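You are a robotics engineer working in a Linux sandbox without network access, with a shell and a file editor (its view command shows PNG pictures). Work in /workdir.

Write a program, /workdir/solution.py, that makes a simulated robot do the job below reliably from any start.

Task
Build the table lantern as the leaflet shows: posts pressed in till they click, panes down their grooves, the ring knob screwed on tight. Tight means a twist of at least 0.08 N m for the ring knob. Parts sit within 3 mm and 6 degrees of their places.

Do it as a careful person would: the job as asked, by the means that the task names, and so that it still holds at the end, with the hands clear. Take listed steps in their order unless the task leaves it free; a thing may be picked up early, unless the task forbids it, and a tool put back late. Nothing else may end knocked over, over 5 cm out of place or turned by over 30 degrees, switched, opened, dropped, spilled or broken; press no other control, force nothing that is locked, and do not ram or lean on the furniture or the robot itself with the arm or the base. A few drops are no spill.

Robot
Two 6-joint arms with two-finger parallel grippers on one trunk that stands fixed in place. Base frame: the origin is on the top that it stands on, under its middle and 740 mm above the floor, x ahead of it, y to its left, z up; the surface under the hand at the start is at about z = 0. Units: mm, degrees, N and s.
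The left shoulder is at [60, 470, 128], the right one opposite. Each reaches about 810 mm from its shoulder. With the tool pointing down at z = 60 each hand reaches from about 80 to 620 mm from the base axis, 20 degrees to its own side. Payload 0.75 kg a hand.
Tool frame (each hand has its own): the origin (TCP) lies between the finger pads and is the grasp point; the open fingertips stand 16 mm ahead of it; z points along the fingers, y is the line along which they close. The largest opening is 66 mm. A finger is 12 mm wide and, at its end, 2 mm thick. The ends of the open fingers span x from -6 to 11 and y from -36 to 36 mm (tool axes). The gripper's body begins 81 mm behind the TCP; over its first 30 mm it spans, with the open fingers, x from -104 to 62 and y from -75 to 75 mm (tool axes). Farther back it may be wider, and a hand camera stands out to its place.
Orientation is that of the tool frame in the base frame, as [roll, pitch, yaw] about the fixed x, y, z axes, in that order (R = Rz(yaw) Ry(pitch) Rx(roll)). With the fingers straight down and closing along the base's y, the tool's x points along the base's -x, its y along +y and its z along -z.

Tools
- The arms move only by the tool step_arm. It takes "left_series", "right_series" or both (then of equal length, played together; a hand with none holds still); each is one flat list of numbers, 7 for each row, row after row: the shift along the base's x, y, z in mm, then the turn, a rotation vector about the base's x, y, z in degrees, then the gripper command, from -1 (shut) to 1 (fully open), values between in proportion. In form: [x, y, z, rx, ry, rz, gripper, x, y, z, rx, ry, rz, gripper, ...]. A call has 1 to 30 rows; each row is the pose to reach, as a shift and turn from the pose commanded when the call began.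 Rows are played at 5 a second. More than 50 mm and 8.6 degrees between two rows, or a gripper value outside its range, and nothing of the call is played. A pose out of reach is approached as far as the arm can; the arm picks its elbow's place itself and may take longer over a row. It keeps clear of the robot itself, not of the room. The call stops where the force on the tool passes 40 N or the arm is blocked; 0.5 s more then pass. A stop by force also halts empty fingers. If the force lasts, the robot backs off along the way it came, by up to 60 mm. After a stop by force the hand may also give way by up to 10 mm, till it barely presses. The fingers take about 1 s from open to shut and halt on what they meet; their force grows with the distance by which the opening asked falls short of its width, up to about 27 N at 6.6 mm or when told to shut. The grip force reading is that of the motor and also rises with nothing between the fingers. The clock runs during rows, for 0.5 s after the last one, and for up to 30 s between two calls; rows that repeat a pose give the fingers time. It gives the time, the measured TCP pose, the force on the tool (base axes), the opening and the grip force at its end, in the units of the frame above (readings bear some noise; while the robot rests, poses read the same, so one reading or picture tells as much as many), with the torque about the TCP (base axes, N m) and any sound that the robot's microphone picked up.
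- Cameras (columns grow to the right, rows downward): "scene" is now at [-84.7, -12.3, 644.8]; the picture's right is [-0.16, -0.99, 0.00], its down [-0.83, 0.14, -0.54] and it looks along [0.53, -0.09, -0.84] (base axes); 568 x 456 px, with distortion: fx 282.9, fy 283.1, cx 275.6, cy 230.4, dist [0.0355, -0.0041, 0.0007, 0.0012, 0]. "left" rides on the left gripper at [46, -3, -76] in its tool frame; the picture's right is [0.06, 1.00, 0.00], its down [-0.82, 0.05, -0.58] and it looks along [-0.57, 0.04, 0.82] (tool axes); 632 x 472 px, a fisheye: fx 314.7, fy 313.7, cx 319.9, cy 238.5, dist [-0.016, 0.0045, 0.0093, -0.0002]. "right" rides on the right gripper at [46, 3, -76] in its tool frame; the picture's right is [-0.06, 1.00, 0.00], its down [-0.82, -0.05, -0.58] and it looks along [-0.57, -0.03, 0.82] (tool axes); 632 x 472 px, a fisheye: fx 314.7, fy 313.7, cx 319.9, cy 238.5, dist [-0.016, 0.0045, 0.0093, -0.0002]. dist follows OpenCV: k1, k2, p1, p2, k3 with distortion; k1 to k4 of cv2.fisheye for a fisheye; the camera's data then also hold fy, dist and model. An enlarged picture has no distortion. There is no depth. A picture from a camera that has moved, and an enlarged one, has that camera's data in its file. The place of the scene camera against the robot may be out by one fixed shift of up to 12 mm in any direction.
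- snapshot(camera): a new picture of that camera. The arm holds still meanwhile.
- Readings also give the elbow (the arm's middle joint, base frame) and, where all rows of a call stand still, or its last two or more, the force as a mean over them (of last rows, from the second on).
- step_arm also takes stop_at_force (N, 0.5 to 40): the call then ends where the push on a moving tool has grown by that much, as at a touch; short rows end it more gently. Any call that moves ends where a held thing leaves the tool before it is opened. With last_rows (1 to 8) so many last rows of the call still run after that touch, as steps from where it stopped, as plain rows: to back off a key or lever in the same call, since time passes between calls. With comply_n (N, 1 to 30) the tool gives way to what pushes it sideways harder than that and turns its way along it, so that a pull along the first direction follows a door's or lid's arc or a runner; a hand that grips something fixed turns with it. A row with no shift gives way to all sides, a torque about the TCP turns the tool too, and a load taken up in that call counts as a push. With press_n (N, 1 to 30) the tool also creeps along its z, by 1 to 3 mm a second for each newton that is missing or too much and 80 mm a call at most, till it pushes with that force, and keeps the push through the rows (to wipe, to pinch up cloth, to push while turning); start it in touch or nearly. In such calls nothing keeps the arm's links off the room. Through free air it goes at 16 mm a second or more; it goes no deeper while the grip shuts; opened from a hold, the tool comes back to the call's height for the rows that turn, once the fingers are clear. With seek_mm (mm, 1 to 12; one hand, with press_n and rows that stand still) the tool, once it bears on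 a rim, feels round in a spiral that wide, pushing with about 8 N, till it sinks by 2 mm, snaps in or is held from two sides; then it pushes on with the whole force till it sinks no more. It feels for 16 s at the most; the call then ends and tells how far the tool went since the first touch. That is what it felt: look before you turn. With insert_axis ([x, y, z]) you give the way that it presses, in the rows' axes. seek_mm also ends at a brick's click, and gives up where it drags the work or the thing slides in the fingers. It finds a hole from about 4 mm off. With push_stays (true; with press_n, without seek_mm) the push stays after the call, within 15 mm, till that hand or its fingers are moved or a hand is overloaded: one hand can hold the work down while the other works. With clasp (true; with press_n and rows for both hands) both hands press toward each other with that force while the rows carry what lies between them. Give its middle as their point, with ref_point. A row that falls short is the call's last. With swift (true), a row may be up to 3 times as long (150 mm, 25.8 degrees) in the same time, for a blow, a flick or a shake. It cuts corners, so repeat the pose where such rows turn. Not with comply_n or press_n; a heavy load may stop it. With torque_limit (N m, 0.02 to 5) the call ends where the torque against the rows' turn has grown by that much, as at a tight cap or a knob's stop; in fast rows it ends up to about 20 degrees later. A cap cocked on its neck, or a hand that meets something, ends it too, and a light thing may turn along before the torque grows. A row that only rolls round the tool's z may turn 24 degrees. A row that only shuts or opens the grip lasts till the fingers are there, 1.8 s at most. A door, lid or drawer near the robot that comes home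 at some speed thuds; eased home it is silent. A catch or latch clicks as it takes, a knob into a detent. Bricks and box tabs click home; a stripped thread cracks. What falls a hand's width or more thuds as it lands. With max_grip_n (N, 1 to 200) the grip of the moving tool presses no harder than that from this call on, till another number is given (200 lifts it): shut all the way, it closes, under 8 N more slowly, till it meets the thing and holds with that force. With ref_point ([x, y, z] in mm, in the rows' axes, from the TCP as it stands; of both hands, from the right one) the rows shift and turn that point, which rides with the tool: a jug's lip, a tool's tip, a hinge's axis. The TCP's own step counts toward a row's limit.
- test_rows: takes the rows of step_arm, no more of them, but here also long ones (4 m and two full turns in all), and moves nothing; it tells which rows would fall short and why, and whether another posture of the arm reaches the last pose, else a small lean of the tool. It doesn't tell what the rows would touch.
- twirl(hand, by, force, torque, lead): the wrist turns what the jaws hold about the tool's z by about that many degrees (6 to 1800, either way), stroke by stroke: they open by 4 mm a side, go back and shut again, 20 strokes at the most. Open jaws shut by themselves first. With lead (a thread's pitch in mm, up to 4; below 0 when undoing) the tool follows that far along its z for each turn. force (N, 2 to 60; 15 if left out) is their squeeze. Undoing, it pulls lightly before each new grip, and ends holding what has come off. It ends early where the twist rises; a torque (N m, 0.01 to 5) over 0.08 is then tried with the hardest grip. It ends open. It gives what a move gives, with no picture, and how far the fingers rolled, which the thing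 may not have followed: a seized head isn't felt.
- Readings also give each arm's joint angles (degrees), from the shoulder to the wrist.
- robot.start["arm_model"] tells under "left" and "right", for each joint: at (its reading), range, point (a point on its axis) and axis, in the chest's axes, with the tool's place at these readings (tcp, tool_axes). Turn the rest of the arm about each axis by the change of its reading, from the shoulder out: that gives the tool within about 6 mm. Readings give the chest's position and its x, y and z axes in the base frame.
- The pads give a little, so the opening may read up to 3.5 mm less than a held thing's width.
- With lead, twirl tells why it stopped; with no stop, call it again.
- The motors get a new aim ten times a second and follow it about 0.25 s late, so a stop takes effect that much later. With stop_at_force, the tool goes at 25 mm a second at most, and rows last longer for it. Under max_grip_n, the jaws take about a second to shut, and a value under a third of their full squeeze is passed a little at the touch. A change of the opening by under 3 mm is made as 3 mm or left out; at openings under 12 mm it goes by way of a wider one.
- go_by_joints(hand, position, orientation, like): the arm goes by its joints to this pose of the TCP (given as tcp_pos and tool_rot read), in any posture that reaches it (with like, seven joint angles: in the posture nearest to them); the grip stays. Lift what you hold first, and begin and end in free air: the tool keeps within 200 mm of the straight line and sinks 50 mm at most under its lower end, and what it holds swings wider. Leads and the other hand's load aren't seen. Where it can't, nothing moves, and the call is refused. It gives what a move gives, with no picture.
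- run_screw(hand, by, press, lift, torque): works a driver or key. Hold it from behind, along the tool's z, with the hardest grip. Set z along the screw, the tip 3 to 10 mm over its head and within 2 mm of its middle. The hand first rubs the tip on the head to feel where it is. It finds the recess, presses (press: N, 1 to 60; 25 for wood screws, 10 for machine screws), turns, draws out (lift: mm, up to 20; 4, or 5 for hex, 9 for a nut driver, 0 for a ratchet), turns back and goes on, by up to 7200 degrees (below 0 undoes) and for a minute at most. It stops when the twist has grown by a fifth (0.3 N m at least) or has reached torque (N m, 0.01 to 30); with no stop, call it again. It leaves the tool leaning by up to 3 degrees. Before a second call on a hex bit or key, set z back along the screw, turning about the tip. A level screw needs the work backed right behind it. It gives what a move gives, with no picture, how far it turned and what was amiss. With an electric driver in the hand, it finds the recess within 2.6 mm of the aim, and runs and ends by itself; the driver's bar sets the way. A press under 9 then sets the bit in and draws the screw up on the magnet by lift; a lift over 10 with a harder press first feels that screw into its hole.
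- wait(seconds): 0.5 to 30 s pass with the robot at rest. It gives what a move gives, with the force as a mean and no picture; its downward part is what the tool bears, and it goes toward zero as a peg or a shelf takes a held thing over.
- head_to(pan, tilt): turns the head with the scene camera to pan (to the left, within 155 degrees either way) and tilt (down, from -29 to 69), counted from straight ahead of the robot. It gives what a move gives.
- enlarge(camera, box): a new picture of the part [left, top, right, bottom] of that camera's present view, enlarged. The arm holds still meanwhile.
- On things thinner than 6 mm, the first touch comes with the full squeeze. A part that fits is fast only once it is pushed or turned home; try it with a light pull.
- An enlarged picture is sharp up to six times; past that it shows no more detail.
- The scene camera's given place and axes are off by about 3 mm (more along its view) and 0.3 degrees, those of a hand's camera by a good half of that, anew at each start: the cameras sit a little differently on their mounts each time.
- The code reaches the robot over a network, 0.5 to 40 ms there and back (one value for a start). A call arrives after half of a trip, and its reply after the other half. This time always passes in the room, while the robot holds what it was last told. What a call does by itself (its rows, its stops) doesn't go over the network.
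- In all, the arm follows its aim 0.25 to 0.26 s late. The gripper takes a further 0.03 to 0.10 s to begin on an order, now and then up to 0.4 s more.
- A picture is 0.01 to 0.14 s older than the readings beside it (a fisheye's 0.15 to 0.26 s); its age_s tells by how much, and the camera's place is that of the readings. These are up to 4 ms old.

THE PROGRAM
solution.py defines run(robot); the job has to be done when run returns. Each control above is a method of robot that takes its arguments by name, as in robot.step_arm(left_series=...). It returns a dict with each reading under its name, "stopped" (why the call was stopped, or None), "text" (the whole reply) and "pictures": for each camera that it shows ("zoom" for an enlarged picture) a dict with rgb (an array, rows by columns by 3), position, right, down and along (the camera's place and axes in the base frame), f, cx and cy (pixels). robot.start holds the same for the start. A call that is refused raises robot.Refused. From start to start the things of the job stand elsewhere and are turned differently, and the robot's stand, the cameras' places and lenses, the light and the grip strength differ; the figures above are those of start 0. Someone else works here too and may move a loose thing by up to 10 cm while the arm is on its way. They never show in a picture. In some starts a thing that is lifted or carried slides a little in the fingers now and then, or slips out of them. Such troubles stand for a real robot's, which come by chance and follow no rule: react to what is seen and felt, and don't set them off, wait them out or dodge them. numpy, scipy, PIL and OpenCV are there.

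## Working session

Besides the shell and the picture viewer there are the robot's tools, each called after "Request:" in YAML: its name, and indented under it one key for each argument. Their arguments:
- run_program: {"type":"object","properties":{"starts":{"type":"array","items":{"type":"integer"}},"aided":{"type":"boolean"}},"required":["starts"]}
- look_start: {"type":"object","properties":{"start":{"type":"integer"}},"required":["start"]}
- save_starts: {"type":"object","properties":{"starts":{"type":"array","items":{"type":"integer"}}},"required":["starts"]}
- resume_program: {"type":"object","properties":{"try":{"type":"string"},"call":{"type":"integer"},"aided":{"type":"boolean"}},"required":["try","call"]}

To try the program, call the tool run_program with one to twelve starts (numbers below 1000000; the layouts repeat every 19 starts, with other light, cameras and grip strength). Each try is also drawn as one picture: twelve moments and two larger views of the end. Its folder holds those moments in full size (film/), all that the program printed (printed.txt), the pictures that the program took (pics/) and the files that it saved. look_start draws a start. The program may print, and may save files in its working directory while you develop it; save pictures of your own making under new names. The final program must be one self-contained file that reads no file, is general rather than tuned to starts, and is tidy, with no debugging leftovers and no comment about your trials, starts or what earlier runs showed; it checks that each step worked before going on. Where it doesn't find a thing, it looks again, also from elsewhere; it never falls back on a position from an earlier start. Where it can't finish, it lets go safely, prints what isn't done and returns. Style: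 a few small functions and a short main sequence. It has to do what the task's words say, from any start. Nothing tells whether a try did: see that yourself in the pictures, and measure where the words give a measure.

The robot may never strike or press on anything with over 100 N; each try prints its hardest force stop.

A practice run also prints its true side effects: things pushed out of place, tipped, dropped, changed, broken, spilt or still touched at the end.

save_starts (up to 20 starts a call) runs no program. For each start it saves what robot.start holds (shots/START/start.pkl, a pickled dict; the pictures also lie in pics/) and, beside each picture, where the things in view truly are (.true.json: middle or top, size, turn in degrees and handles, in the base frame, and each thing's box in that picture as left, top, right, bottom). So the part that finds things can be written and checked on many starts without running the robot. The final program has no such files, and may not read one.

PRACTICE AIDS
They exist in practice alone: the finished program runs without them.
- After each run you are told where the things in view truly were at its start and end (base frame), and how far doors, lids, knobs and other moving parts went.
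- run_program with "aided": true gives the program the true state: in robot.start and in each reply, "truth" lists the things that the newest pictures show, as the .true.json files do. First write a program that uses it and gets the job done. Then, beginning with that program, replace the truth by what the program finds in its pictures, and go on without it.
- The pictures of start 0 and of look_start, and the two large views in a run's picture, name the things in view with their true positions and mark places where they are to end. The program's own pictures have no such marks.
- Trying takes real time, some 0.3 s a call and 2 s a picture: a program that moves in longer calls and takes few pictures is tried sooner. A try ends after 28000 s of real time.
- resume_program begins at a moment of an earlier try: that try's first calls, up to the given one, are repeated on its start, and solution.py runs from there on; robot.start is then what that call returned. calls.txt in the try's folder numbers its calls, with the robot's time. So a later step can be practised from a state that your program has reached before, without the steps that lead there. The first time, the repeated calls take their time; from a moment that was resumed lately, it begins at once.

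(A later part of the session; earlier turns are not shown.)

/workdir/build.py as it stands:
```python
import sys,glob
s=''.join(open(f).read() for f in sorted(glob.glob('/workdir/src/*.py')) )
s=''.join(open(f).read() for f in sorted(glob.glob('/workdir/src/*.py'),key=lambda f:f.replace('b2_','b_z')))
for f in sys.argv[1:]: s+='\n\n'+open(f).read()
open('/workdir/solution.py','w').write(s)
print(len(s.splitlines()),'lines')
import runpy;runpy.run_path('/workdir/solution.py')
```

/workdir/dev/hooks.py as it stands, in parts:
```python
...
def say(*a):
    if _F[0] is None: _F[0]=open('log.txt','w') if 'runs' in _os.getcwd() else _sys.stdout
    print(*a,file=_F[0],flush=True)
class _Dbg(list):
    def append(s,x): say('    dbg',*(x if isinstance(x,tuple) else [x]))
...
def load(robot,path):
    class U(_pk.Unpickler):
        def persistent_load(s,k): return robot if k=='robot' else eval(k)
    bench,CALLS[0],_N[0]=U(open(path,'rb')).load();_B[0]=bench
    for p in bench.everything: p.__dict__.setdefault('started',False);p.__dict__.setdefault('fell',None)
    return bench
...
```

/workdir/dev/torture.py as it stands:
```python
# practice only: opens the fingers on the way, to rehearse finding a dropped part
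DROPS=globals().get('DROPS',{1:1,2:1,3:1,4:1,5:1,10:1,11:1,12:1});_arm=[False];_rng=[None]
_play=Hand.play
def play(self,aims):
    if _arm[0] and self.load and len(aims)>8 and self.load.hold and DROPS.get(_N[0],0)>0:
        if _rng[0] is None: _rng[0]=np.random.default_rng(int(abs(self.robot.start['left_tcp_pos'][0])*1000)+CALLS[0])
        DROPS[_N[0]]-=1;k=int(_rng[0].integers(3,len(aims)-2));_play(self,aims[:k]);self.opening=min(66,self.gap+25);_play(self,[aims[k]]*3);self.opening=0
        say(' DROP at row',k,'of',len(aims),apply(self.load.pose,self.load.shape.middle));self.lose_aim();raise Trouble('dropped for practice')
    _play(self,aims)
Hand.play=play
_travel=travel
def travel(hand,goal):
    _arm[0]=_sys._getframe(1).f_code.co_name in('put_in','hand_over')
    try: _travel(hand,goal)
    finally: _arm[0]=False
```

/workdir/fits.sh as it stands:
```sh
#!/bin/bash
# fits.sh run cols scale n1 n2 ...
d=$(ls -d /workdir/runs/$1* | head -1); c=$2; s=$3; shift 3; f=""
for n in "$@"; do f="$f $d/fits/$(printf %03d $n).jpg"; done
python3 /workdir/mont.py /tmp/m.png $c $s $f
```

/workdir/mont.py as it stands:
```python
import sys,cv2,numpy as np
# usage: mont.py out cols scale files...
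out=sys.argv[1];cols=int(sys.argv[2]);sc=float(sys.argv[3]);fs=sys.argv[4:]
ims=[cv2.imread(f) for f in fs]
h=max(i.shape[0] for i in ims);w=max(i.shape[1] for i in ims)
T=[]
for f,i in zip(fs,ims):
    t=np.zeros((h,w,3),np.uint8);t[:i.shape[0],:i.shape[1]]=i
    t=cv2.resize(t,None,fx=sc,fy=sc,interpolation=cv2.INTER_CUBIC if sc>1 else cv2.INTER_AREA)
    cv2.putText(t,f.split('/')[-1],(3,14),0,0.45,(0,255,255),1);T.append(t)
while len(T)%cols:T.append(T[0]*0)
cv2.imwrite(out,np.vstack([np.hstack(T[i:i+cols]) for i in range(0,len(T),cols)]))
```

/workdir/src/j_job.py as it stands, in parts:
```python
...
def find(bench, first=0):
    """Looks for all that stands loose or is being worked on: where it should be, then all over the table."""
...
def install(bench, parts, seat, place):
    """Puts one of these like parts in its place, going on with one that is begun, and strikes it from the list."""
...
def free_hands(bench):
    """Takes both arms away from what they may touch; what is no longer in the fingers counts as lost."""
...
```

Request:
run_program:
  starts: [3,12]
  aided: true

```text
start 3: the program ran to its end; ended at 552 s after 300 calls; force stops 0; side effects: none; picture: runs/040_start3/film.png
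truly, at the start (base frame, mm): cast lantern base middle [212.0, 26.0, 17.0], turned 39.0 degrees; snowflake pane middle [383.0, 376.0, 64.0], turned -9.0 degrees; snowflake pane middle [375.0, 326.0, 64.0], turned -9.0 degrees; snowflake pane middle [367.0, 277.0, 64.0], turned -9.0 degrees; snowflake pane middle [359.0, 228.0, 64.0], turned -9.0 degrees; beeswax candle middle [195.0, -303.0, 35.0], turned 161.0 degrees; top frame middle [139.0, -179.0, 6.0], turned -176.0 degrees; lantern roof middle [375.0, -184.0, 38.0], turned -60.0 degrees; corner post middle [196.0, 308.0, 76.0], turned -124.0 degrees; corner post middle [168.0, 266.0, 76.0], turned -124.0 degrees; corner post middle [141.0, 225.0, 76.0], turned -124.0 degrees; corner post middle [113.0, 183.0, 76.0], turned -124.0 degrees; ring knob middle [392.0, -331.0, 8.0], turned 67.0 degrees; pane board middle [371.0, 300.0, 13.0], turned -99.0 degrees; lantern leaflet middle [581.0, 10.0, 133.0], turned -89.0 degrees; post board middle [154.0, 246.0, 11.0], turned -124.0 degrees
truly, at the end (base frame, mm): cast lantern base middle [256.0, 52.0, 17.0], turned 72.0 degrees; snowflake pane middle [383.0, 376.0, 64.0], turned -9.0 degrees; snowflake pane middle [375.0, 326.0, 64.0], turned -9.0 degrees; snowflake pane middle [367.0, 277.0, 64.0], turned -9.0 degrees; snowflake pane middle [360.0, 229.0, 64.0], turned -9.0 degrees; beeswax candle middle [257.0, 52.0, 59.0], turned -50.0 degrees; top frame middle [139.0, -179.0, 6.0], turned -176.0 degrees; lantern roof middle [375.0, -184.0, 38.0], turned -60.0 degrees; corner post middle [223.0, 253.0, 8.0], turned -118.0 degrees; corner post middle [289.0, -11.0, 79.0], turned -18.0 degrees; corner post middle [140.0, 225.0, 76.0], turned -124.0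 degrees; corner post middle [113.0, 183.0, 76.0], turned -124.0 degrees; ring knob middle [392.0, -331.0, 8.0], turned 67.0 degrees
Trouble: dropped for practice
Trouble: dropped for practice
Trouble: dropped for practice
Trouble: no hand can bring the post to its place
Trouble: no hand can bring the post to its place
Trouble: no hand can bring the post to its place
Trouble: no hand can bring the post to its place
Not done: post, post, post, pane, pane, pane, pane, top frame, roof, ring knob
END c300 t552 r950 step 3

start 12: the program ran to its end; ended at 419 s after 239 calls; force stops 0; side effects: none; picture: runs/040_start12/film.png
truly, at the start (base frame, mm): cast lantern base middle [369.0, -23.0, 17.0], turned -77.0 degrees; snowflake pane middle [380.0, 294.0, 64.0], turned 3.0 degrees; snowflake pane middle [383.0, 244.0, 64.0], turned 3.0 degrees; snowflake pane middle [385.0, 194.0, 64.0], turned 3.0 degrees; snowflake pane middle [388.0, 144.0, 64.0], turned 3.0 degrees; beeswax candle middle [461.0, -337.0, 35.0], turned 68.0 degrees; top frame middle [312.0, -208.0, 6.0], turned -94.0 degrees; lantern roof middle [450.0, -230.0, 38.0], turned -90.0 degrees; corner post middle [234.0, 295.0, 76.0], turned -92.0 degrees; corner post middle [233.0, 245.0, 76.0], turned -92.0 degrees; corner post middle [231.0, 195.0, 76.0], turned -92.0 degrees; corner post middle [229.0, 145.0, 76.0], turned -92.0 degrees; ring knob middle [182.0, -196.0, 8.0], turned -59.0 degrees; pane board middle [384.0, 217.0, 13.0], turned -87.0 degrees; post board middle [232.0, 220.0, 11.0], turned -92.0 degrees; lantern leaflet middle [624.0, -11.0, 133.0], turned -90.0 degrees
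truly, at the end (base frame, mm): cast lantern base middle [269.0, 43.0, 17.0], turned -87.0 degrees; snowflake pane middle [380.0, 294.0, 64.0], turned 3.0 degrees; snowflake pane middle [383.0, 244.0, 64.0], turned 3.0 degrees; snowflake pane middle [385.0, 194.0, 64.0], turned 3.0 degrees; snowflake pane middle [388.0, 146.0, 64.0], turned 3.0 degrees; beeswax candle middle [269.0, 43.0, 59.0], turned -66.0 degrees; top frame middle [312.0, -208.0, 6.0], turned -93.0 degrees; lantern roof middle [438.0, -224.0, 38.0], turned -84.0 degrees; corner post middle [234.0, 295.0, 76.0], turned -92.0 degrees; corner post middle [232.0, 245.0, 76.0], turned -92.0 degrees; corner post middle [391.0, 104.0, 18.0], turned -178.0 degrees; corner post middle [228.0, 145.0, 76.0], turned -92.0 degrees; ring knob middle [182.0, -196.0, 8.0], turned -59.0 degrees
Trouble: dropped for practice
Trouble: no hand can bring the candle to its place
Trouble: dropped for practice
Trouble: no hand can bring the post to its place
Trouble: no hand can bring the post to its place
Trouble: no hand can bring the post to its place
Trouble: no hand can bring the post to its place
Not done: post, post, post, post, pane, pane, pane, pane, top frame, roof, ring knob
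END c239 t419 r737 step 2
```

```bash
cd /workdir; for s in 3 12; do echo "#### $s"; grep -E "DROP|inspect|TROUBLE|way |^==|ends|>(post|candle) [0-9]" runs/040_start$s/log.txt | sed 's/ sd\[.*\]//; s/  */ /g' | awk '!/>(post|candle) / || p; {p=/inspect |peer/}' | cut -c1-170 | head -60; done; ls runs/040_start3/film | head -20
```

```text
#### 3
== base c30 t67 r120
== 1 candle c44 t103 r174
 way 1.1 [('right', [3.0, 5.0, 62.0, 86.0, -148.0, 7.0])]
 DROP at row 12 of 20 [261.9 -22.7 108.6]
 TROUBLE dropped for practice c55
 inspect candle None [ 246. -102. 20.] [ 0. 100. 0.] truth [([252.0, -103.0, 20.0], -14.0, 90)]
 [027 c85] right>candle 0.81 n222 d[ 0.5 4.7 1.9 14.4 0.5 0.6] chi12
 inspected True [ 249.5 -100.6 20. ] [24.6 96.9 -0. ] c85 t174 r289
== 1 candle c86 t179 r293
 way 8.1 [('right', [11.0, 0.0, 17.0, -0.0, -95.0, -0.0]), ('left', [4.0, 0.0, 63.0, 0.0, 180.0, 0.0])]
== 2 post c133 t246 r400
 way 1.2 [('left', [3.0, 0.0, 91.0, 0.0, 175.0, 0.0])]
 DROP at row 4 of 16 [269.3 160.2 177.8]
 TROUBLE dropped for practice c146
 inspect post None [350.4 134. 8. ] [100. 0. 0.] truth [([350.0, 138.0, 8.0], -86.0, 90)]
 [057 c177] left>post 0.87 n545 d[ 0.5 -2.6 -5.8 -4.3 -0.2 0.5] chi3
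 dbg ends 0.8577836659813649 0.7968156690489107
 inspected True [344.9 135.4 8. ] [99.7 7.5 0. ] c177 t326 r566
== 2 post c179 t336 r575
 way 8.9 [('left', [-11.0, 0.0, 49.0, 0.0, 90.0, 0.0]), ('right', [3.0, 0.0, 91.0, 0.0, 175.0, 0.0])]
== 3 post c225 t414 r717
 way 0.9 [('left', [0.0, 5.0, 90.0, 122.0, -122.0, 11.0])]
 DROP at row 4 of 15 [178.6 158.6 165.4]
 TROUBLE dropped for practice c236
 inspect post None [222.2 246.3 8. ] [58.8 80.9 0. ] truth [([223.0, 253.0, 8.0], -118.0, 90)]
 [094 c266] left>post 0.83 n569 d[-1.6 -1.5 2.4 -7.7 0.2 0.4] chi5
 dbg ends 0.8340835400846484 0.7690070336687652
 inspected True [218.8 251.4 8. ] [47.9 87.8 0. ] c266 t487 r851
== 3 post c267 t493 r856
 TROUBLE no hand can bring the post to its place c267
== 3 post c279 t493 r868
 TROUBLE no hand can bring the post to its place c279
== 3 post c291 t530 r922
 TROUBLE no hand can bring the post to its place c291
 inspect post None [219.6 250.9 8. ] [47.7 87.9 -0. ] truth [([223.0, 253.0, 8.0], -118.0, 90)]
 [119 c298] left>post 0.89 n635 d[-0.5 -0.4 -0.2 -0.2 -0.3 -0.1] chi2
 dbg ends 0.8963468858939385 0.8311964498645406
 inspected True [219.6 250.8 8. ] [47.7 87.9 -0. ] c298 t543 r943
== 3 post c300 t552 r950
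 TROUBLE no hand can bring the post to its place c300
 TROUBLE giving up c300
#### 12
== base c30 t67 r113
== 1 candle c58 t138 r215
 way 0.9 [('right', [1.0, 1.0, 63.0, -44.0, 164.0, 4.0])]
 DROP at row 7 of 20 [ 473.7 -177.5 139.2]
 TROUBLE dropped for practice c68
 inspect candle None [ 526. -242. 20.] [ 0. 100. 0.] truth [([523.0, -236.0, 24.0], -52.0, 96)]
 [031 c98] right>candle 0.50/0.64 n212 d[ 2.6 2.1 7.6 -5.5 -5.1 1.9] chi2
 inspected True [ 520.9 -235.2 20.5] [-9.3 99.2 8.8] c98 t207 r325
== 1 candle c99 t211 r329
 TROUBLE no hand can bring the candle to its place c102
== 1 candle c115 t221 r354
 way 10.3 [('right', [9.0, 0.0, 60.0, -0.0, -150.0, -0.0])]
== 2 post c155 t274 r457
 way 1.1 [('left', [2.0, 0.0, 91.0, 0.0, 170.0, 0.0])]
 DROP at row 7 of 16 [293.6 64.3 230.7]
 TROUBLE dropped for practice c166
 inspect post None [387.2 100.9 29.3] [ 94.6 5.1 -32. ] truth [([391.0, 104.0, 18.0], -178.0, 100)]
 [075 c196] left>post 0.73/0.74 n412 d[ 0.5 19.8 7.1 9.3 -0.2 0. ] chi7
 dbg ends 0.7081427477241051 0.6476856250715511
 inspected True [387.8 100.8 23.4] [ 97.8 4.3 -20.6] c196 t351 r613
== 2 post c197 t357 r618
 TROUBLE no hand can bring the post to its place c197
== 2 post c209 t357 r629
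 TROUBLE no hand can bring the post to its place c209
== 2 post c221 t395 r690
 TROUBLE no hand can bring the post to its place c221
== 2 post c239 t419 r737
 TROUBLE no hand can bring the post to its place c239
 TROUBLE giving up c239
00_0s.png
01_46s.png
02_67s.png
03_94s.png
04_121s.png
05_174s.png
06_228s.png
07_271s.png
08_342s.png
09_400s.png
10_487s.png
11_552s.png
```

```bash
cd /workdir; ./fits.sh 040_start3 2 0.8 094 119; cp /tmp/m.png /tmp/m1.png; ./fits.sh 040_start12 2 0.8 031 075; python3 mont.py /tmp/m2.png 1 1 /tmp/m1.png /tmp/m.png
```

```text
./fits.sh: line 4: printf: 094: invalid octal number
```

View /tmp/m2.png

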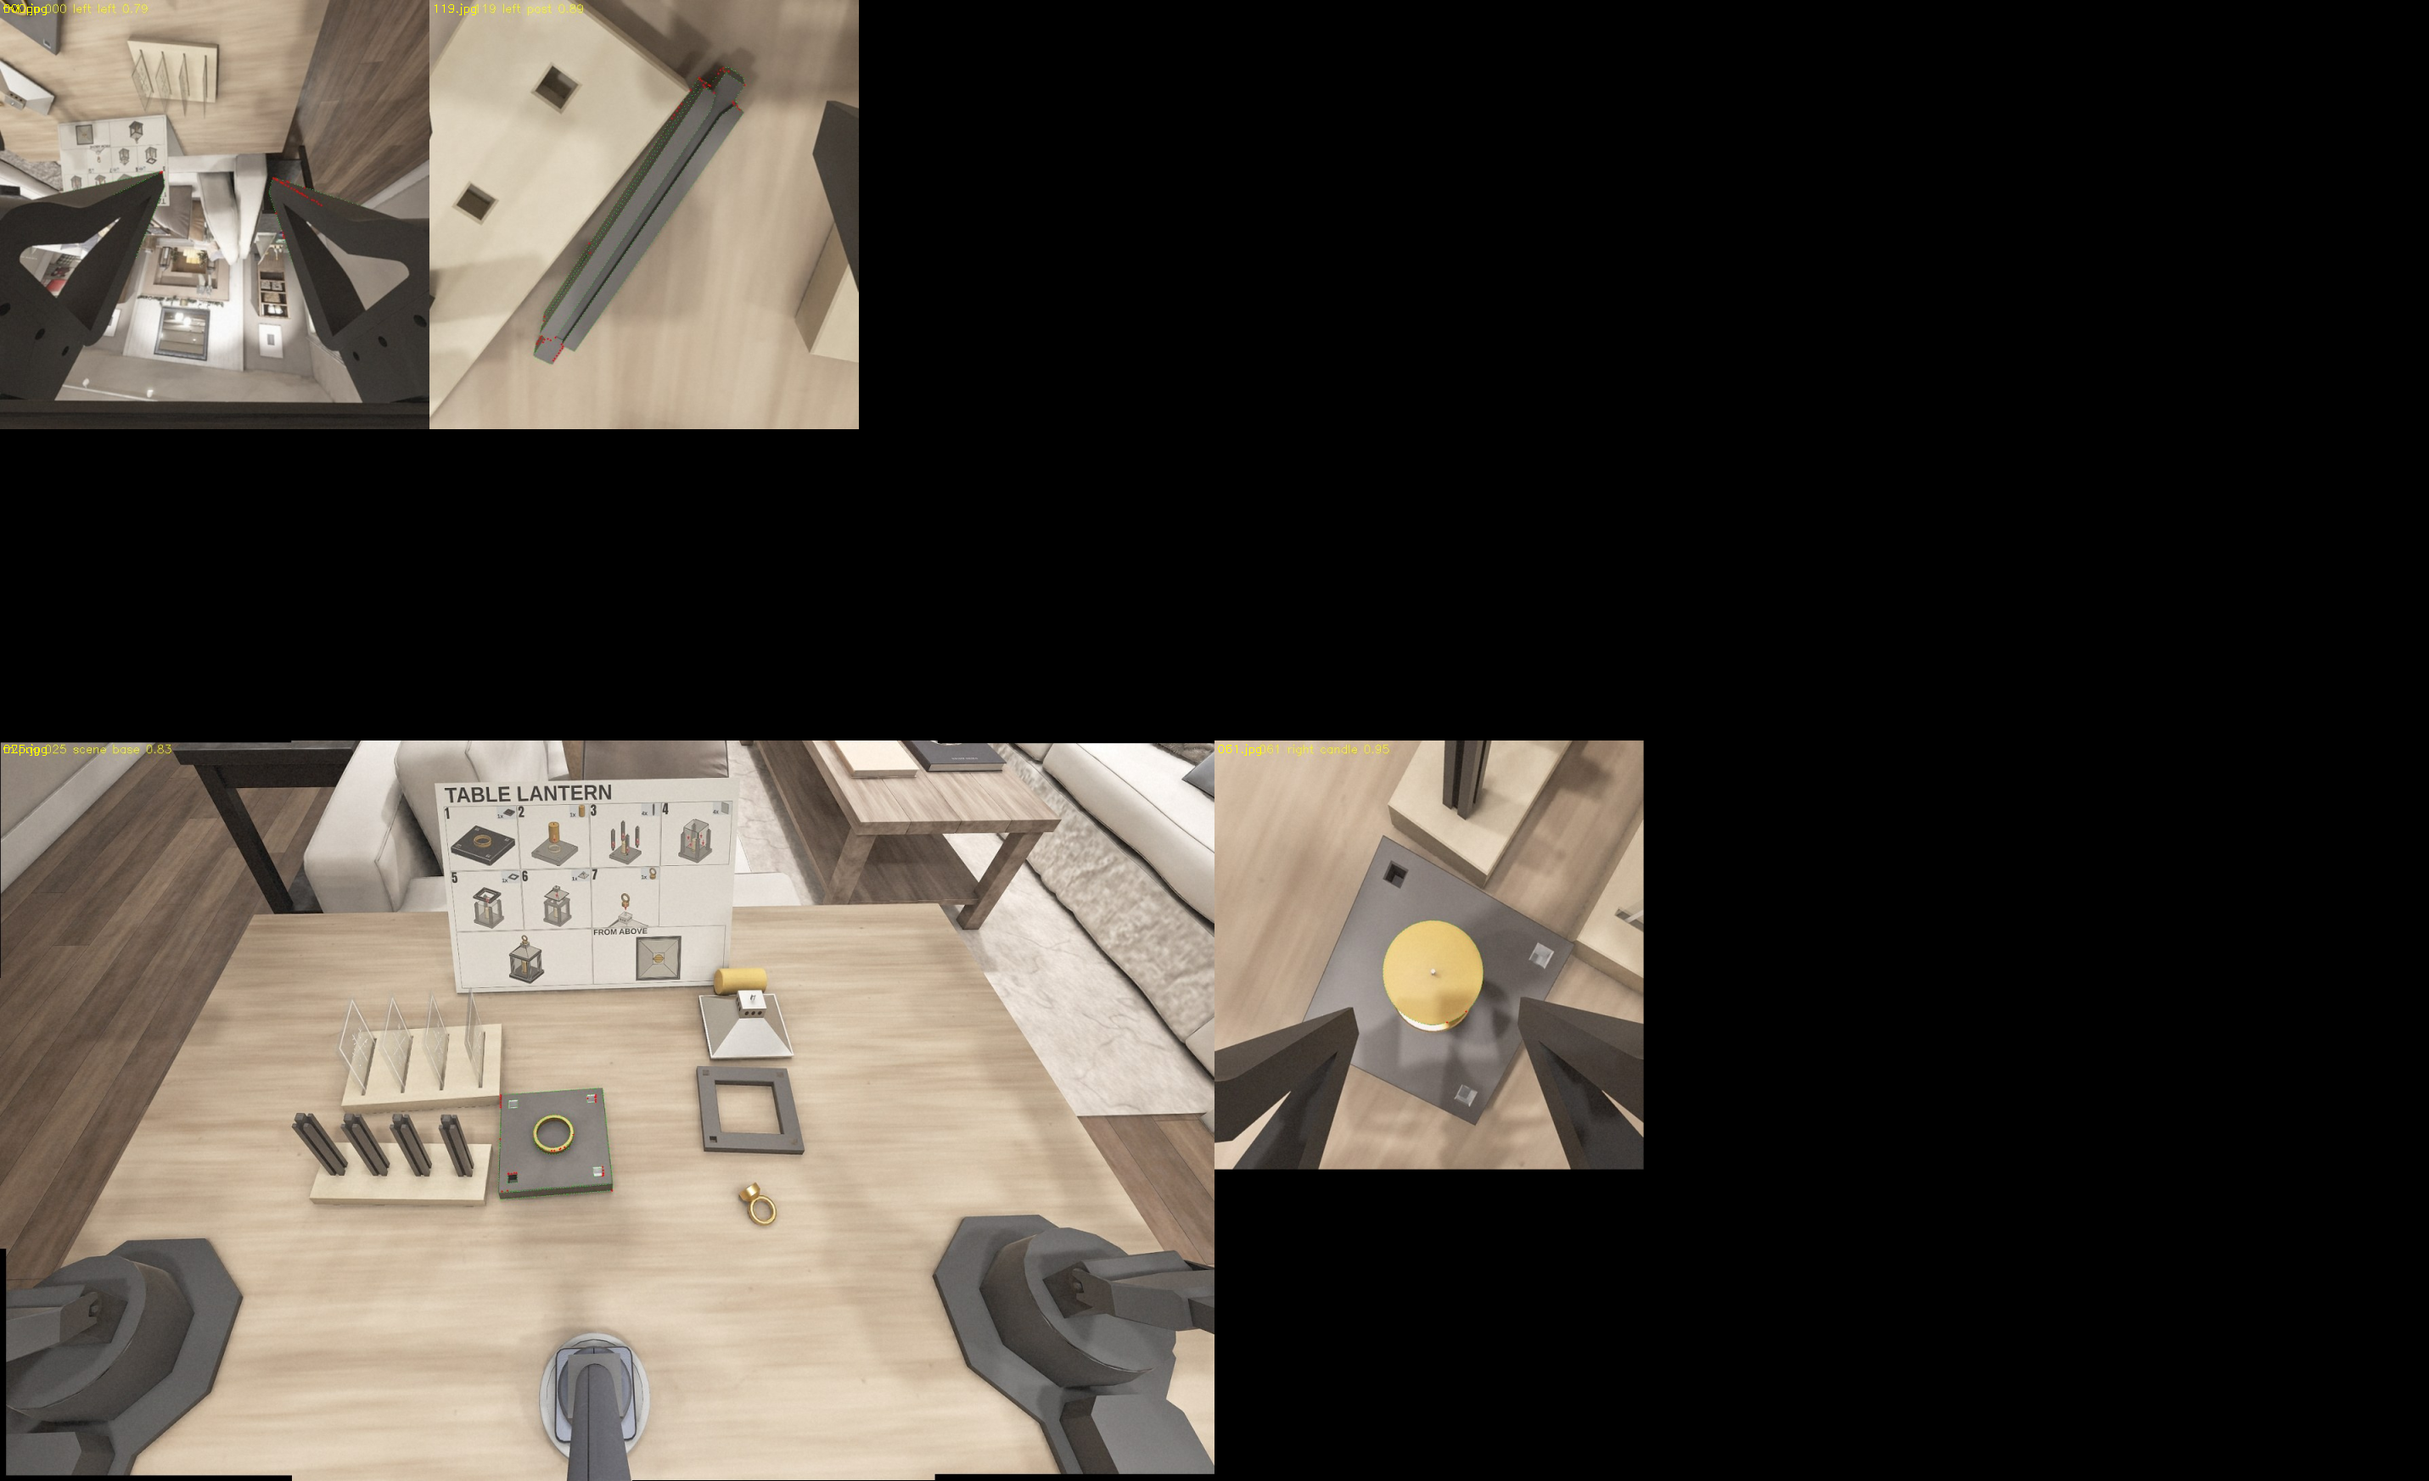

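```bash
cd /workdir; sed -i 's/printf "%03d" \$/printf "%03d" $((10#$/' fits.sh; cat fits.sh; ls shots | tr '\n' ' '; ls pano
```

```text
#!/bin/bash
# fits.sh run cols scale n1 n2 ...
d=$(ls -d /workdir/runs/$1* | head -1); c=$2; s=$3; shift 3; f=""
for n in "$@"; do f="$f $d/fits/$(printf %03d $n).jpg"; done
python3 /workdir/mont.py /tmp/m.png $c $s $f
0 1 10 11 12 13 14 15 16 17 18 2 3 4 5 6 7 8 9 0.png
1.png
10.png
11.png
12.png
13.png
14.png
15.png
16.png
17.png
18.png
2.png
3.png
4.png
5.png
6.png
7.png
8.png
9.png
```

```bash
cd /workdir; sed -i 's/printf %03d \$n/printf %03d $((10#$n))/' fits.sh; cat > /tmp/top.py <<'EOF'
import pickle,numpy as np,cv2
ims=[]
for n in range(19):
    s=pickle.load(open(f'/workdir/shots/{n}/start.pkl','rb'));p=s['pictures']['scene']
    R=np.array([p[k] for k in('right','down','along')]);xs=np.arange(1000,-200,-8.);ys=np.arange(1000,-1000,-8.)
    P=np.stack([*np.meshgrid(xs,ys,indexing='ij'),np.zeros((len(xs),len(ys)))],-1)-p['position'];c=P@R.T
    x,y=c[...,0]/c[...,2],c[...,1]/c[...,2];r2=x*x+y*y;k=p.get('dist',[0]*5);g=1+k[0]*r2+k[1]*r2*r2
    im=cv2.remap(p['rgb'][:,:,::-1],(p['f']*x*g+p['cx']).astype('f4'),(p['f']*y*g+p['cy']).astype('f4'),cv2.INTER_LINEAR).copy()
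    for Y in (600,-600): im[::6,int((1000-Y)/8)]=(0,0,255)
    im[int((1000-600)/8),::6]=(0,0,255)
    cv2.putText(im,str(n),(3,14),0,.5,(0,255,255));ims.append(im)
ims.append(ims[0]*0)
cv2.imwrite('/tmp/m.png',np.vstack([np.hstack(ims[i:i+5]) for i in range(0,20,5)]))
EOF
python3 /tmp/top.py
```

```text
(no output)
```

View /tmp/m.png

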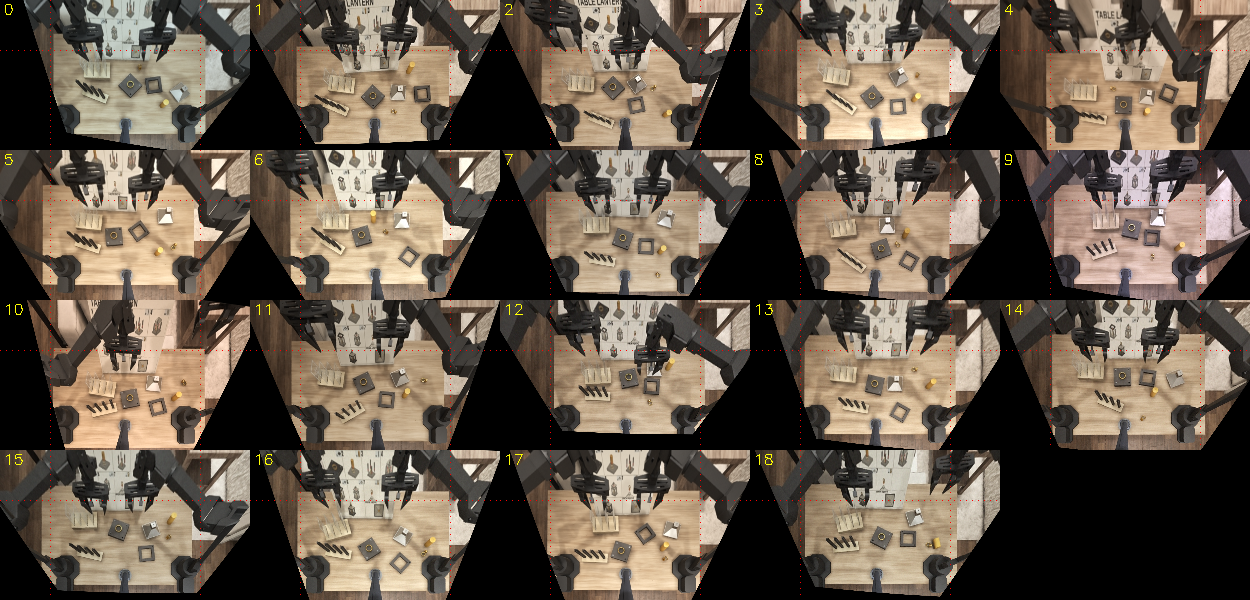

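```bash
cd /workdir; ls runs/039_start1/*.jpg runs/038_start1/*.jpg runs/037_start1/*.jpg; cut -c1-230 runs/039_start1/log.txt | grep -v "^  \[" | head -30; python3 mont.py /tmp/m.png 3 0.7 runs/039_start1/a0_left.jpg runs/039_start1/a64_left.jpg runs/039_start1/a80_left.jpg runs/039_start1/a96_left.jpg runs/039_start1/a104_left.jpg runs/039_start1/aup_left.jpg
```

```text
runs/037_start1/la_left.jpg
runs/037_start1/lb_left.jpg
runs/037_start1/lc_left.jpg
runs/037_start1/ld2_left.jpg
runs/037_start1/sa_left.jpg
runs/037_start1/sb_left.jpg
runs/037_start1/sc_left.jpg
runs/037_start1/sd2_left.jpg
runs/038_start1/a0_left.jpg
runs/038_start1/a104_left.jpg
runs/038_start1/a20_left.jpg
runs/038_start1/a40_left.jpg
runs/038_start1/a60_left.jpg
runs/038_start1/a80_left.jpg
runs/038_start1/a92_left.jpg
runs/038_start1/aoff_left.jpg
runs/038_start1/aup_left.jpg
runs/039_start1/a0_left.jpg
runs/039_start1/a104_left.jpg
runs/039_start1/a64_left.jpg
runs/039_start1/a80_left.jpg
runs/039_start1/a96_left.jpg
runs/039_start1/aoff_left.jpg
runs/039_start1/aup_left.jpg
[-89.6   1.5  -0.3]
a0 [([330.0, 399.0, 2.0], 83.0, 90), ([310.0, 255.0, 13.0], -97.0, 0)] ([2.5, 3.2, -1.9], [0.04, -0.03, -0.03]) 30.2
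[-17.1   2.9  85.1]
a64 [([325.0, 356.0, 43.0], 82.0, 90), ([308.0, 241.0, 13.0], -98.0, 0)] ([-0.4, 3.1, 5.6], [0.09, 0.01, 0.0]) 30.1
[10.6  3.1 90.2]
a80 [([308.0, 241.0, 13.0], -98.0, 0)] ([-1.4, 1.3, 5.8], [0.07, 0.02, -0.03]) 29.8
[35.8  0.5 87.5]
a96 [([324.0, 368.0, 17.0], -98.0, 90), ([308.0, 241.0, 13.0], -98.0, 0)] ([-1.7, 1.7, -0.5], [-0.01, 0.0, -0.04]) 29.9
[48.2  2.3 85.9]
a104 [([324.0, 368.0, 17.0], -98.0, 90), ([308.0, 241.0, 13.0], -98.0, 0)] ([-1.9, 0.6, -1.1], [-0.04, 0.02, -0.03]) 29.9
[48.8  2.  98.5]
aup [([324.0, 368.0, 17.0], -98.0, 90), ([308.0, 241.0, 13.0], -98.0, 0)] ([0.9, -0.3, -0.8], [-0.03, -0.01, 0.02]) 29.9
[ 48.9   1.5 159.3]
aoff [([324.0, 368.0, 17.0], -98.0, 90), ([308.0, 241.0, 13.0], -98.0, 0)] ([-0.2, -0.6, -0.8], [-0.02, -0.04, 0.0]) 29.9
```

View /tmp/m.png

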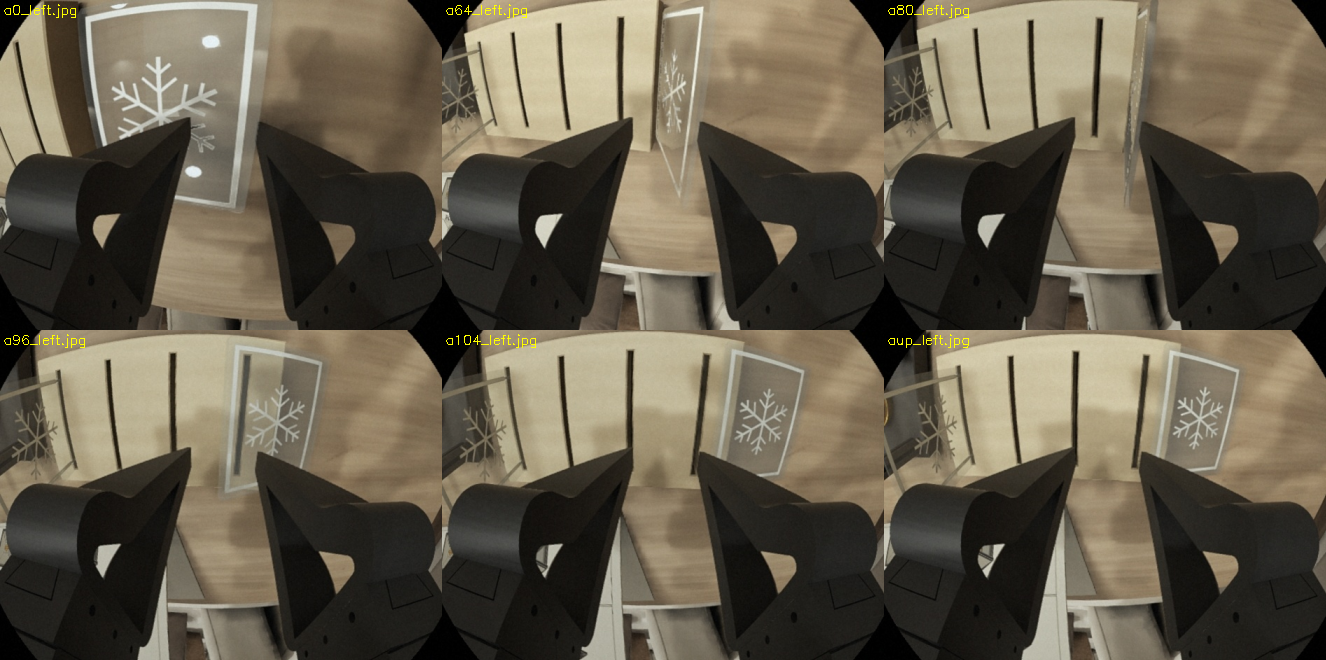

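```bash
cd /workdir; cat > dev/stat.py <<'EOF'
DROPS={6:1,7:1,8:1,9:1}
_K=[0]
def _inst2(b,parts,seat,place): _N[0]=_K[0]
def build(bench,steps):
    for k,(parts,place) in enumerate(steps[:9]):
        _K[0]=k+1
        for attempt in range(2 if k>4 else 4):
            try:
                if attempt:
                    free_hands(bench);find(bench)
                    if k>4:
                        cv2.imwrite(f'scene{k+1}.jpg',bench.left.robot.enlarge(camera='scene',box=[100,90,420,330])['pictures']['zoom']['rgb'][:,:,::-1])
                        say(' TRUTH',[(t['centre'],t['yaw'],t['tilt']) for t in bench.left.robot.truth if 'snow' in t['name']])
                install(bench,parts,bench.base,place);break
            except Trouble as t: print(k+1,str(t)[:50])
        else:
            for p in [p for p in parts if p.haunts]: parts.remove(p);p.haunts=[];p.gone=True;bench.everything.remove(p)
            free_hands(bench)
_pick=pick
def pick(part,hold): _N[0]=_K[0];_pick(part,hold)
EOF
python3 build.py dev/hooks.py dev/torture.py dev/stat.py
```

```text
1915 lines
```

Request:
run_program:
  starts: [0,6,11,15]
  aided: true

```text
start 0: the program ran to its end; ended at 1088 s after 449 calls; force stops 0; side effects: none; picture: runs/041_start0/film.png
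truly, at the start (base frame, mm): cast lantern base middle [307.0, -36.0, 17.0], turned -45.0 degrees; snowflake pane middle [424.0, 299.0, 64.0], turned -2.0 degrees; snowflake pane middle [423.0, 249.0, 64.0], turned -2.0 degrees; snowflake pane middle [422.0, 199.0, 64.0], turned -2.0 degrees; snowflake pane middle [420.0, 149.0, 64.0], turned -2.0 degrees; beeswax candle middle [157.0, -289.0, 35.0], turned -110.0 degrees; top frame middle [317.0, -221.0, 6.0], turned -82.0 degrees; lantern roof middle [259.0, -427.0, 38.0], turned 37.0 degrees; corner post middle [261.0, 308.0, 76.0], turned -111.0 degrees; corner post middle [243.0, 261.0, 76.0], turned -111.0 degrees; corner post middle [225.0, 214.0, 76.0], turned -111.0 degrees; corner post middle [207.0, 168.0, 76.0], turned -111.0 degrees; ring knob middle [462.0, -111.0, 8.0], turned 93.0 degrees; post board middle [234.0, 238.0, 11.0], turned -111.0 degrees; pane board middle [422.0, 222.0, 13.0], turned -92.0 degrees; lantern leaflet middle [617.0, 22.0, 133.0], turned -92.0 degrees
truly, at the end (base frame, mm): cast lantern base middle [298.0, 55.0, 17.0], turned -38.0 degrees; snowflake pane middle [436.0, 306.0, 27.0], turned -2.0 degrees; snowflake pane middle [467.0, 0.0, 2.0], turned -178.0 degrees; snowflake pane middle [455.0, 99.0, 19.0], turned 92.0 degrees; snowflake pane middle [463.0, 73.0, 18.0], turned -102.0 degrees; beeswax candle middle [297.0, 55.0, 59.0], turned 95.0 degrees; top frame middle [317.0, -221.0, 6.0], turned -82.0 degrees; lantern roof middle [259.0, -427.0, 38.0], turned 37.0 degrees; corner post middle [228.0, 46.0, 79.0], turned -128.0 degrees; corner post middle [368.0, 63.0, 79.0], turned -38.0 degrees; corner post middle [306.0, -16.0, 79.0], turned -38.0 degrees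; corner post middle [290.0, 125.0, 79.0], turned -38.0 degrees; ring knob middle [462.0, -111.0, 8.0], turned 93.0 degrees
Trouble: the base is not where it was expected
Trouble: the left arm was stopped in row 17 (left hand): the held thing left the tool; the commanded pose is now the measured one
6 dropped for practice
6 cannot find the pane
7 dropped for practice
7 no hand can bring the pane to its place
8 dropped for practice
8 no hand can bring the pane to its place
9 dropped for practice
9 no hand can bring the pane to its place
END c449 t1088 r1537 step 6

start 6: the program ran to its end; ended at 813 s after 409 calls; force stops 0; side effects: none; picture: runs/041_start6/film.png
truly, at the start (base frame, mm): cast lantern base middle [302.0, 104.0, 17.0], turned 15.0 degrees; snowflake pane middle [415.0, 380.0, 64.0], turned -2.0 degrees; snowflake pane middle [413.0, 330.0, 64.0], turned -2.0 degrees; snowflake pane middle [412.0, 280.0, 64.0], turned -2.0 degrees; snowflake pane middle [410.0, 230.0, 64.0], turned -2.0 degrees; beeswax candle middle [432.0, 13.0, 35.0], turned -107.0 degrees; top frame middle [144.0, -266.0, 6.0], turned 143.0 degrees; lantern roof middle [427.0, -212.0, 38.0], turned -90.0 degrees; corner post middle [278.0, 397.0, 76.0], turned -122.0 degrees; corner post middle [252.0, 354.0, 76.0], turned -122.0 degrees; corner post middle [225.0, 312.0, 76.0], turned -122.0 degrees; corner post middle [198.0, 270.0, 76.0], turned -122.0 degrees; ring knob middle [344.0, -80.0, 8.0], turned 131.0 degrees; post board middle [238.0, 333.0, 11.0], turned -122.0 degrees; pane board middle [413.0, 303.0, 13.0], turned -92.0 degrees; lantern leaflet middle [612.0, 64.0, 133.0], turned -90.0 degrees
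truly, at the end (base frame, mm): cast lantern base middle [280.0, 88.0, 17.0], turned 5.0 degrees; snowflake pane middle [576.0, 350.0, 2.0], turned -179.0 degrees; snowflake pane middle [407.0, 428.0, 18.0], turned -2.0 degrees; snowflake pane middle [356.0, 151.0, 44.0], turned -137.0 degrees; snowflake pane middle [327.0, 173.0, 45.0], turned -137.0 degrees; beeswax candle middle [280.0, 88.0, 59.0], turned -132.0 degrees; top frame middle [144.0, -266.0, 6.0], turned 143.0 degrees; lantern roof middle [427.0, -212.0, 38.0], turned -90.0 degrees; corner post middle [235.0, 34.0, 79.0], turned 95.0 degrees; corner post middle [227.0, 134.0, 79.0], turned -85.0 degrees; corner post middle [326.0, 142.0, 79.0], turned -85.0 degrees; corner post middle [334.0, 42.0, 79.0], turned -85.0 degrees; ring knob middle [344.0, -80.0, 8.0], turned 131.0 degrees
Trouble: the left arm was stopped in row 22 (left hand): the held thing left the tool; the commanded pose is now the measured one
6 dropped for practice
6 no hand can bring the pane to its place
7 dropped for practice
7 no hand can bring the pane to its place
8 dropped for practice
8 cannot find the pane
9 dropped for practice
9 the pane is not where it was expected
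END c409 t813 r1267 step 9

start 11: the program ran to its end; ended at 721 s after 362 calls; force stops 0; side effects: none; picture: runs/041_start11/film.png
truly, at the start (base frame, mm): cast lantern base middle [329.0, 97.0, 17.0], turned -155.0 degrees; snowflake pane middle [373.0, 423.0, 64.0], turned -7.0 degrees; snowflake pane middle [368.0, 374.0, 64.0], turned -7.0 degrees; snowflake pane middle [362.0, 324.0, 64.0], turned -7.0 degrees; snowflake pane middle [356.0, 274.0, 64.0], turned -7.0 degrees; beeswax candle middle [238.0, -221.0, 35.0], turned -131.0 degrees; top frame middle [207.0, -82.0, 6.0], turned -5.0 degrees; lantern roof middle [380.0, -185.0, 38.0], turned -67.0 degrees; corner post middle [59.0, 253.0, 76.0], turned -60.0 degrees; corner post middle [84.0, 209.0, 76.0], turned -60.0 degrees; corner post middle [110.0, 166.0, 76.0], turned -60.0 degrees; corner post middle [135.0, 123.0, 76.0], turned -60.0 degrees; ring knob middle [359.0, -372.0, 8.0], turned 157.0 degrees; lantern leaflet middle [578.0, 75.0, 133.0], turned -88.0 degrees; pane board middle [364.0, 347.0, 13.0], turned -97.0 degrees; post board middle [97.0, 188.0, 11.0], turned -60.0 degrees
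truly, at the end (base frame, mm): cast lantern base middle [284.0, 85.0, 17.0], turned 163.0 degrees; snowflake pane middle [424.0, 152.0, 2.0], turned 8.0 degrees; snowflake pane middle [407.0, 137.0, 15.0], turned 8.0 degrees; snowflake pane middle [423.0, 151.0, 15.0], turned -88.0 degrees; snowflake pane middle [414.0, 133.0, 21.0], turned -70.0 degrees; beeswax candle middle [283.0, 85.0, 59.0], turned -178.0 degrees; top frame middle [207.0, -82.0, 6.0], turned -5.0 degrees; lantern roof middle [380.0, -185.0, 38.0], turned -67.0 degrees; corner post middle [251.0, 147.0, 79.0], turned -16.0 degrees; corner post middle [222.0, 52.0, 79.0], turned -17.0 degrees; corner post middle [346.0, 118.0, 79.0], turned 73.0 degrees; corner post middle [317.0, 23.0, 79.0], turned -17.0 degrees; ring knob middle [359.0, -372.0, 8.0], turned 157.0 degrees
6 dropped for practice
6 cannot find the pane
7 dropped for practice
7 no hand can bring the pane to its place
8 dropped for practice
8 no hand can bring the pane to its place
9 dropped for practice
9 no hand can bring the pane to its place
END c362 t721 r1119 step 6

start 15: the program ran to its end; ended at 772 s after 436 calls; force stops 0; side effects: none; picture: runs/041_start15/film.png
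truly, at the start (base frame, mm): cast lantern base middle [361.0, 50.0, 17.0], turned -21.0 degrees; snowflake pane middle [432.0, 396.0, 64.0], turned 1.0 degrees; snowflake pane middle [433.0, 346.0, 64.0], turned 1.0 degrees; snowflake pane middle [434.0, 296.0, 64.0], turned 1.0 degrees; snowflake pane middle [435.0, 246.0, 64.0], turned 1.0 degrees; beeswax candle middle [433.0, -353.0, 35.0], turned 135.0 degrees; top frame middle [181.0, -172.0, 6.0], turned 96.0 degrees; lantern roof middle [365.0, -207.0, 38.0], turned -71.0 degrees; corner post middle [187.0, 351.0, 76.0], turned -102.0 degrees; corner post middle [176.0, 302.0, 76.0], turned -102.0 degrees; corner post middle [166.0, 253.0, 76.0], turned -102.0 degrees; corner post middle [155.0, 204.0, 76.0], turned -102.0 degrees; ring knob middle [314.0, -348.0, 8.0], turned 39.0 degrees; pane board middle [434.0, 320.0, 13.0], turned -89.0 degrees; post board middle [171.0, 278.0, 11.0], turned -102.0 degrees; lantern leaflet middle [621.0, 70.0, 133.0], turned -90.0 degrees
truly, at the end (base frame, mm): cast lantern base middle [285.0, 69.0, 17.0], turned -11.0 degrees; snowflake pane middle [474.0, 444.0, 19.0], turned 0.0 degrees; snowflake pane middle [347.0, 57.0, 67.0], turned 121.0 degrees; snowflake pane middle [543.0, 248.0, 48.0], turned -90.0 degrees; snowflake pane middle [294.0, 117.0, 81.0], turned -11.0 degrees; beeswax candle middle [285.0, 68.0, 59.0], turned -167.0 degrees; top frame middle [181.0, -172.0, 6.0], turned 96.0 degrees; lantern roof middle [365.0, -207.0, 38.0], turned -71.0 degrees; corner post middle [343.0, 109.0, 79.0], turned 169.0 degrees; corner post middle [226.0, 29.0, 79.0], turned -10.0 degrees; corner post middle [325.0, 10.0, 79.0], turned -101.0 degrees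; corner post middle [245.0, 127.0, 79.0], turned -101.0 degrees; ring knob middle [314.0, -348.0, 8.0], turned 39.0 degrees
Trouble: the base is not where it was expected
6 dropped for practice
6 no hand can bring the pane to its place
7 dropped for practice
7 no hand can bring the pane to its place
8 dropped for practice
8 no hand can bring the pane to its place
9 dropped for practice
END c436 t772 r1186 step 9
```

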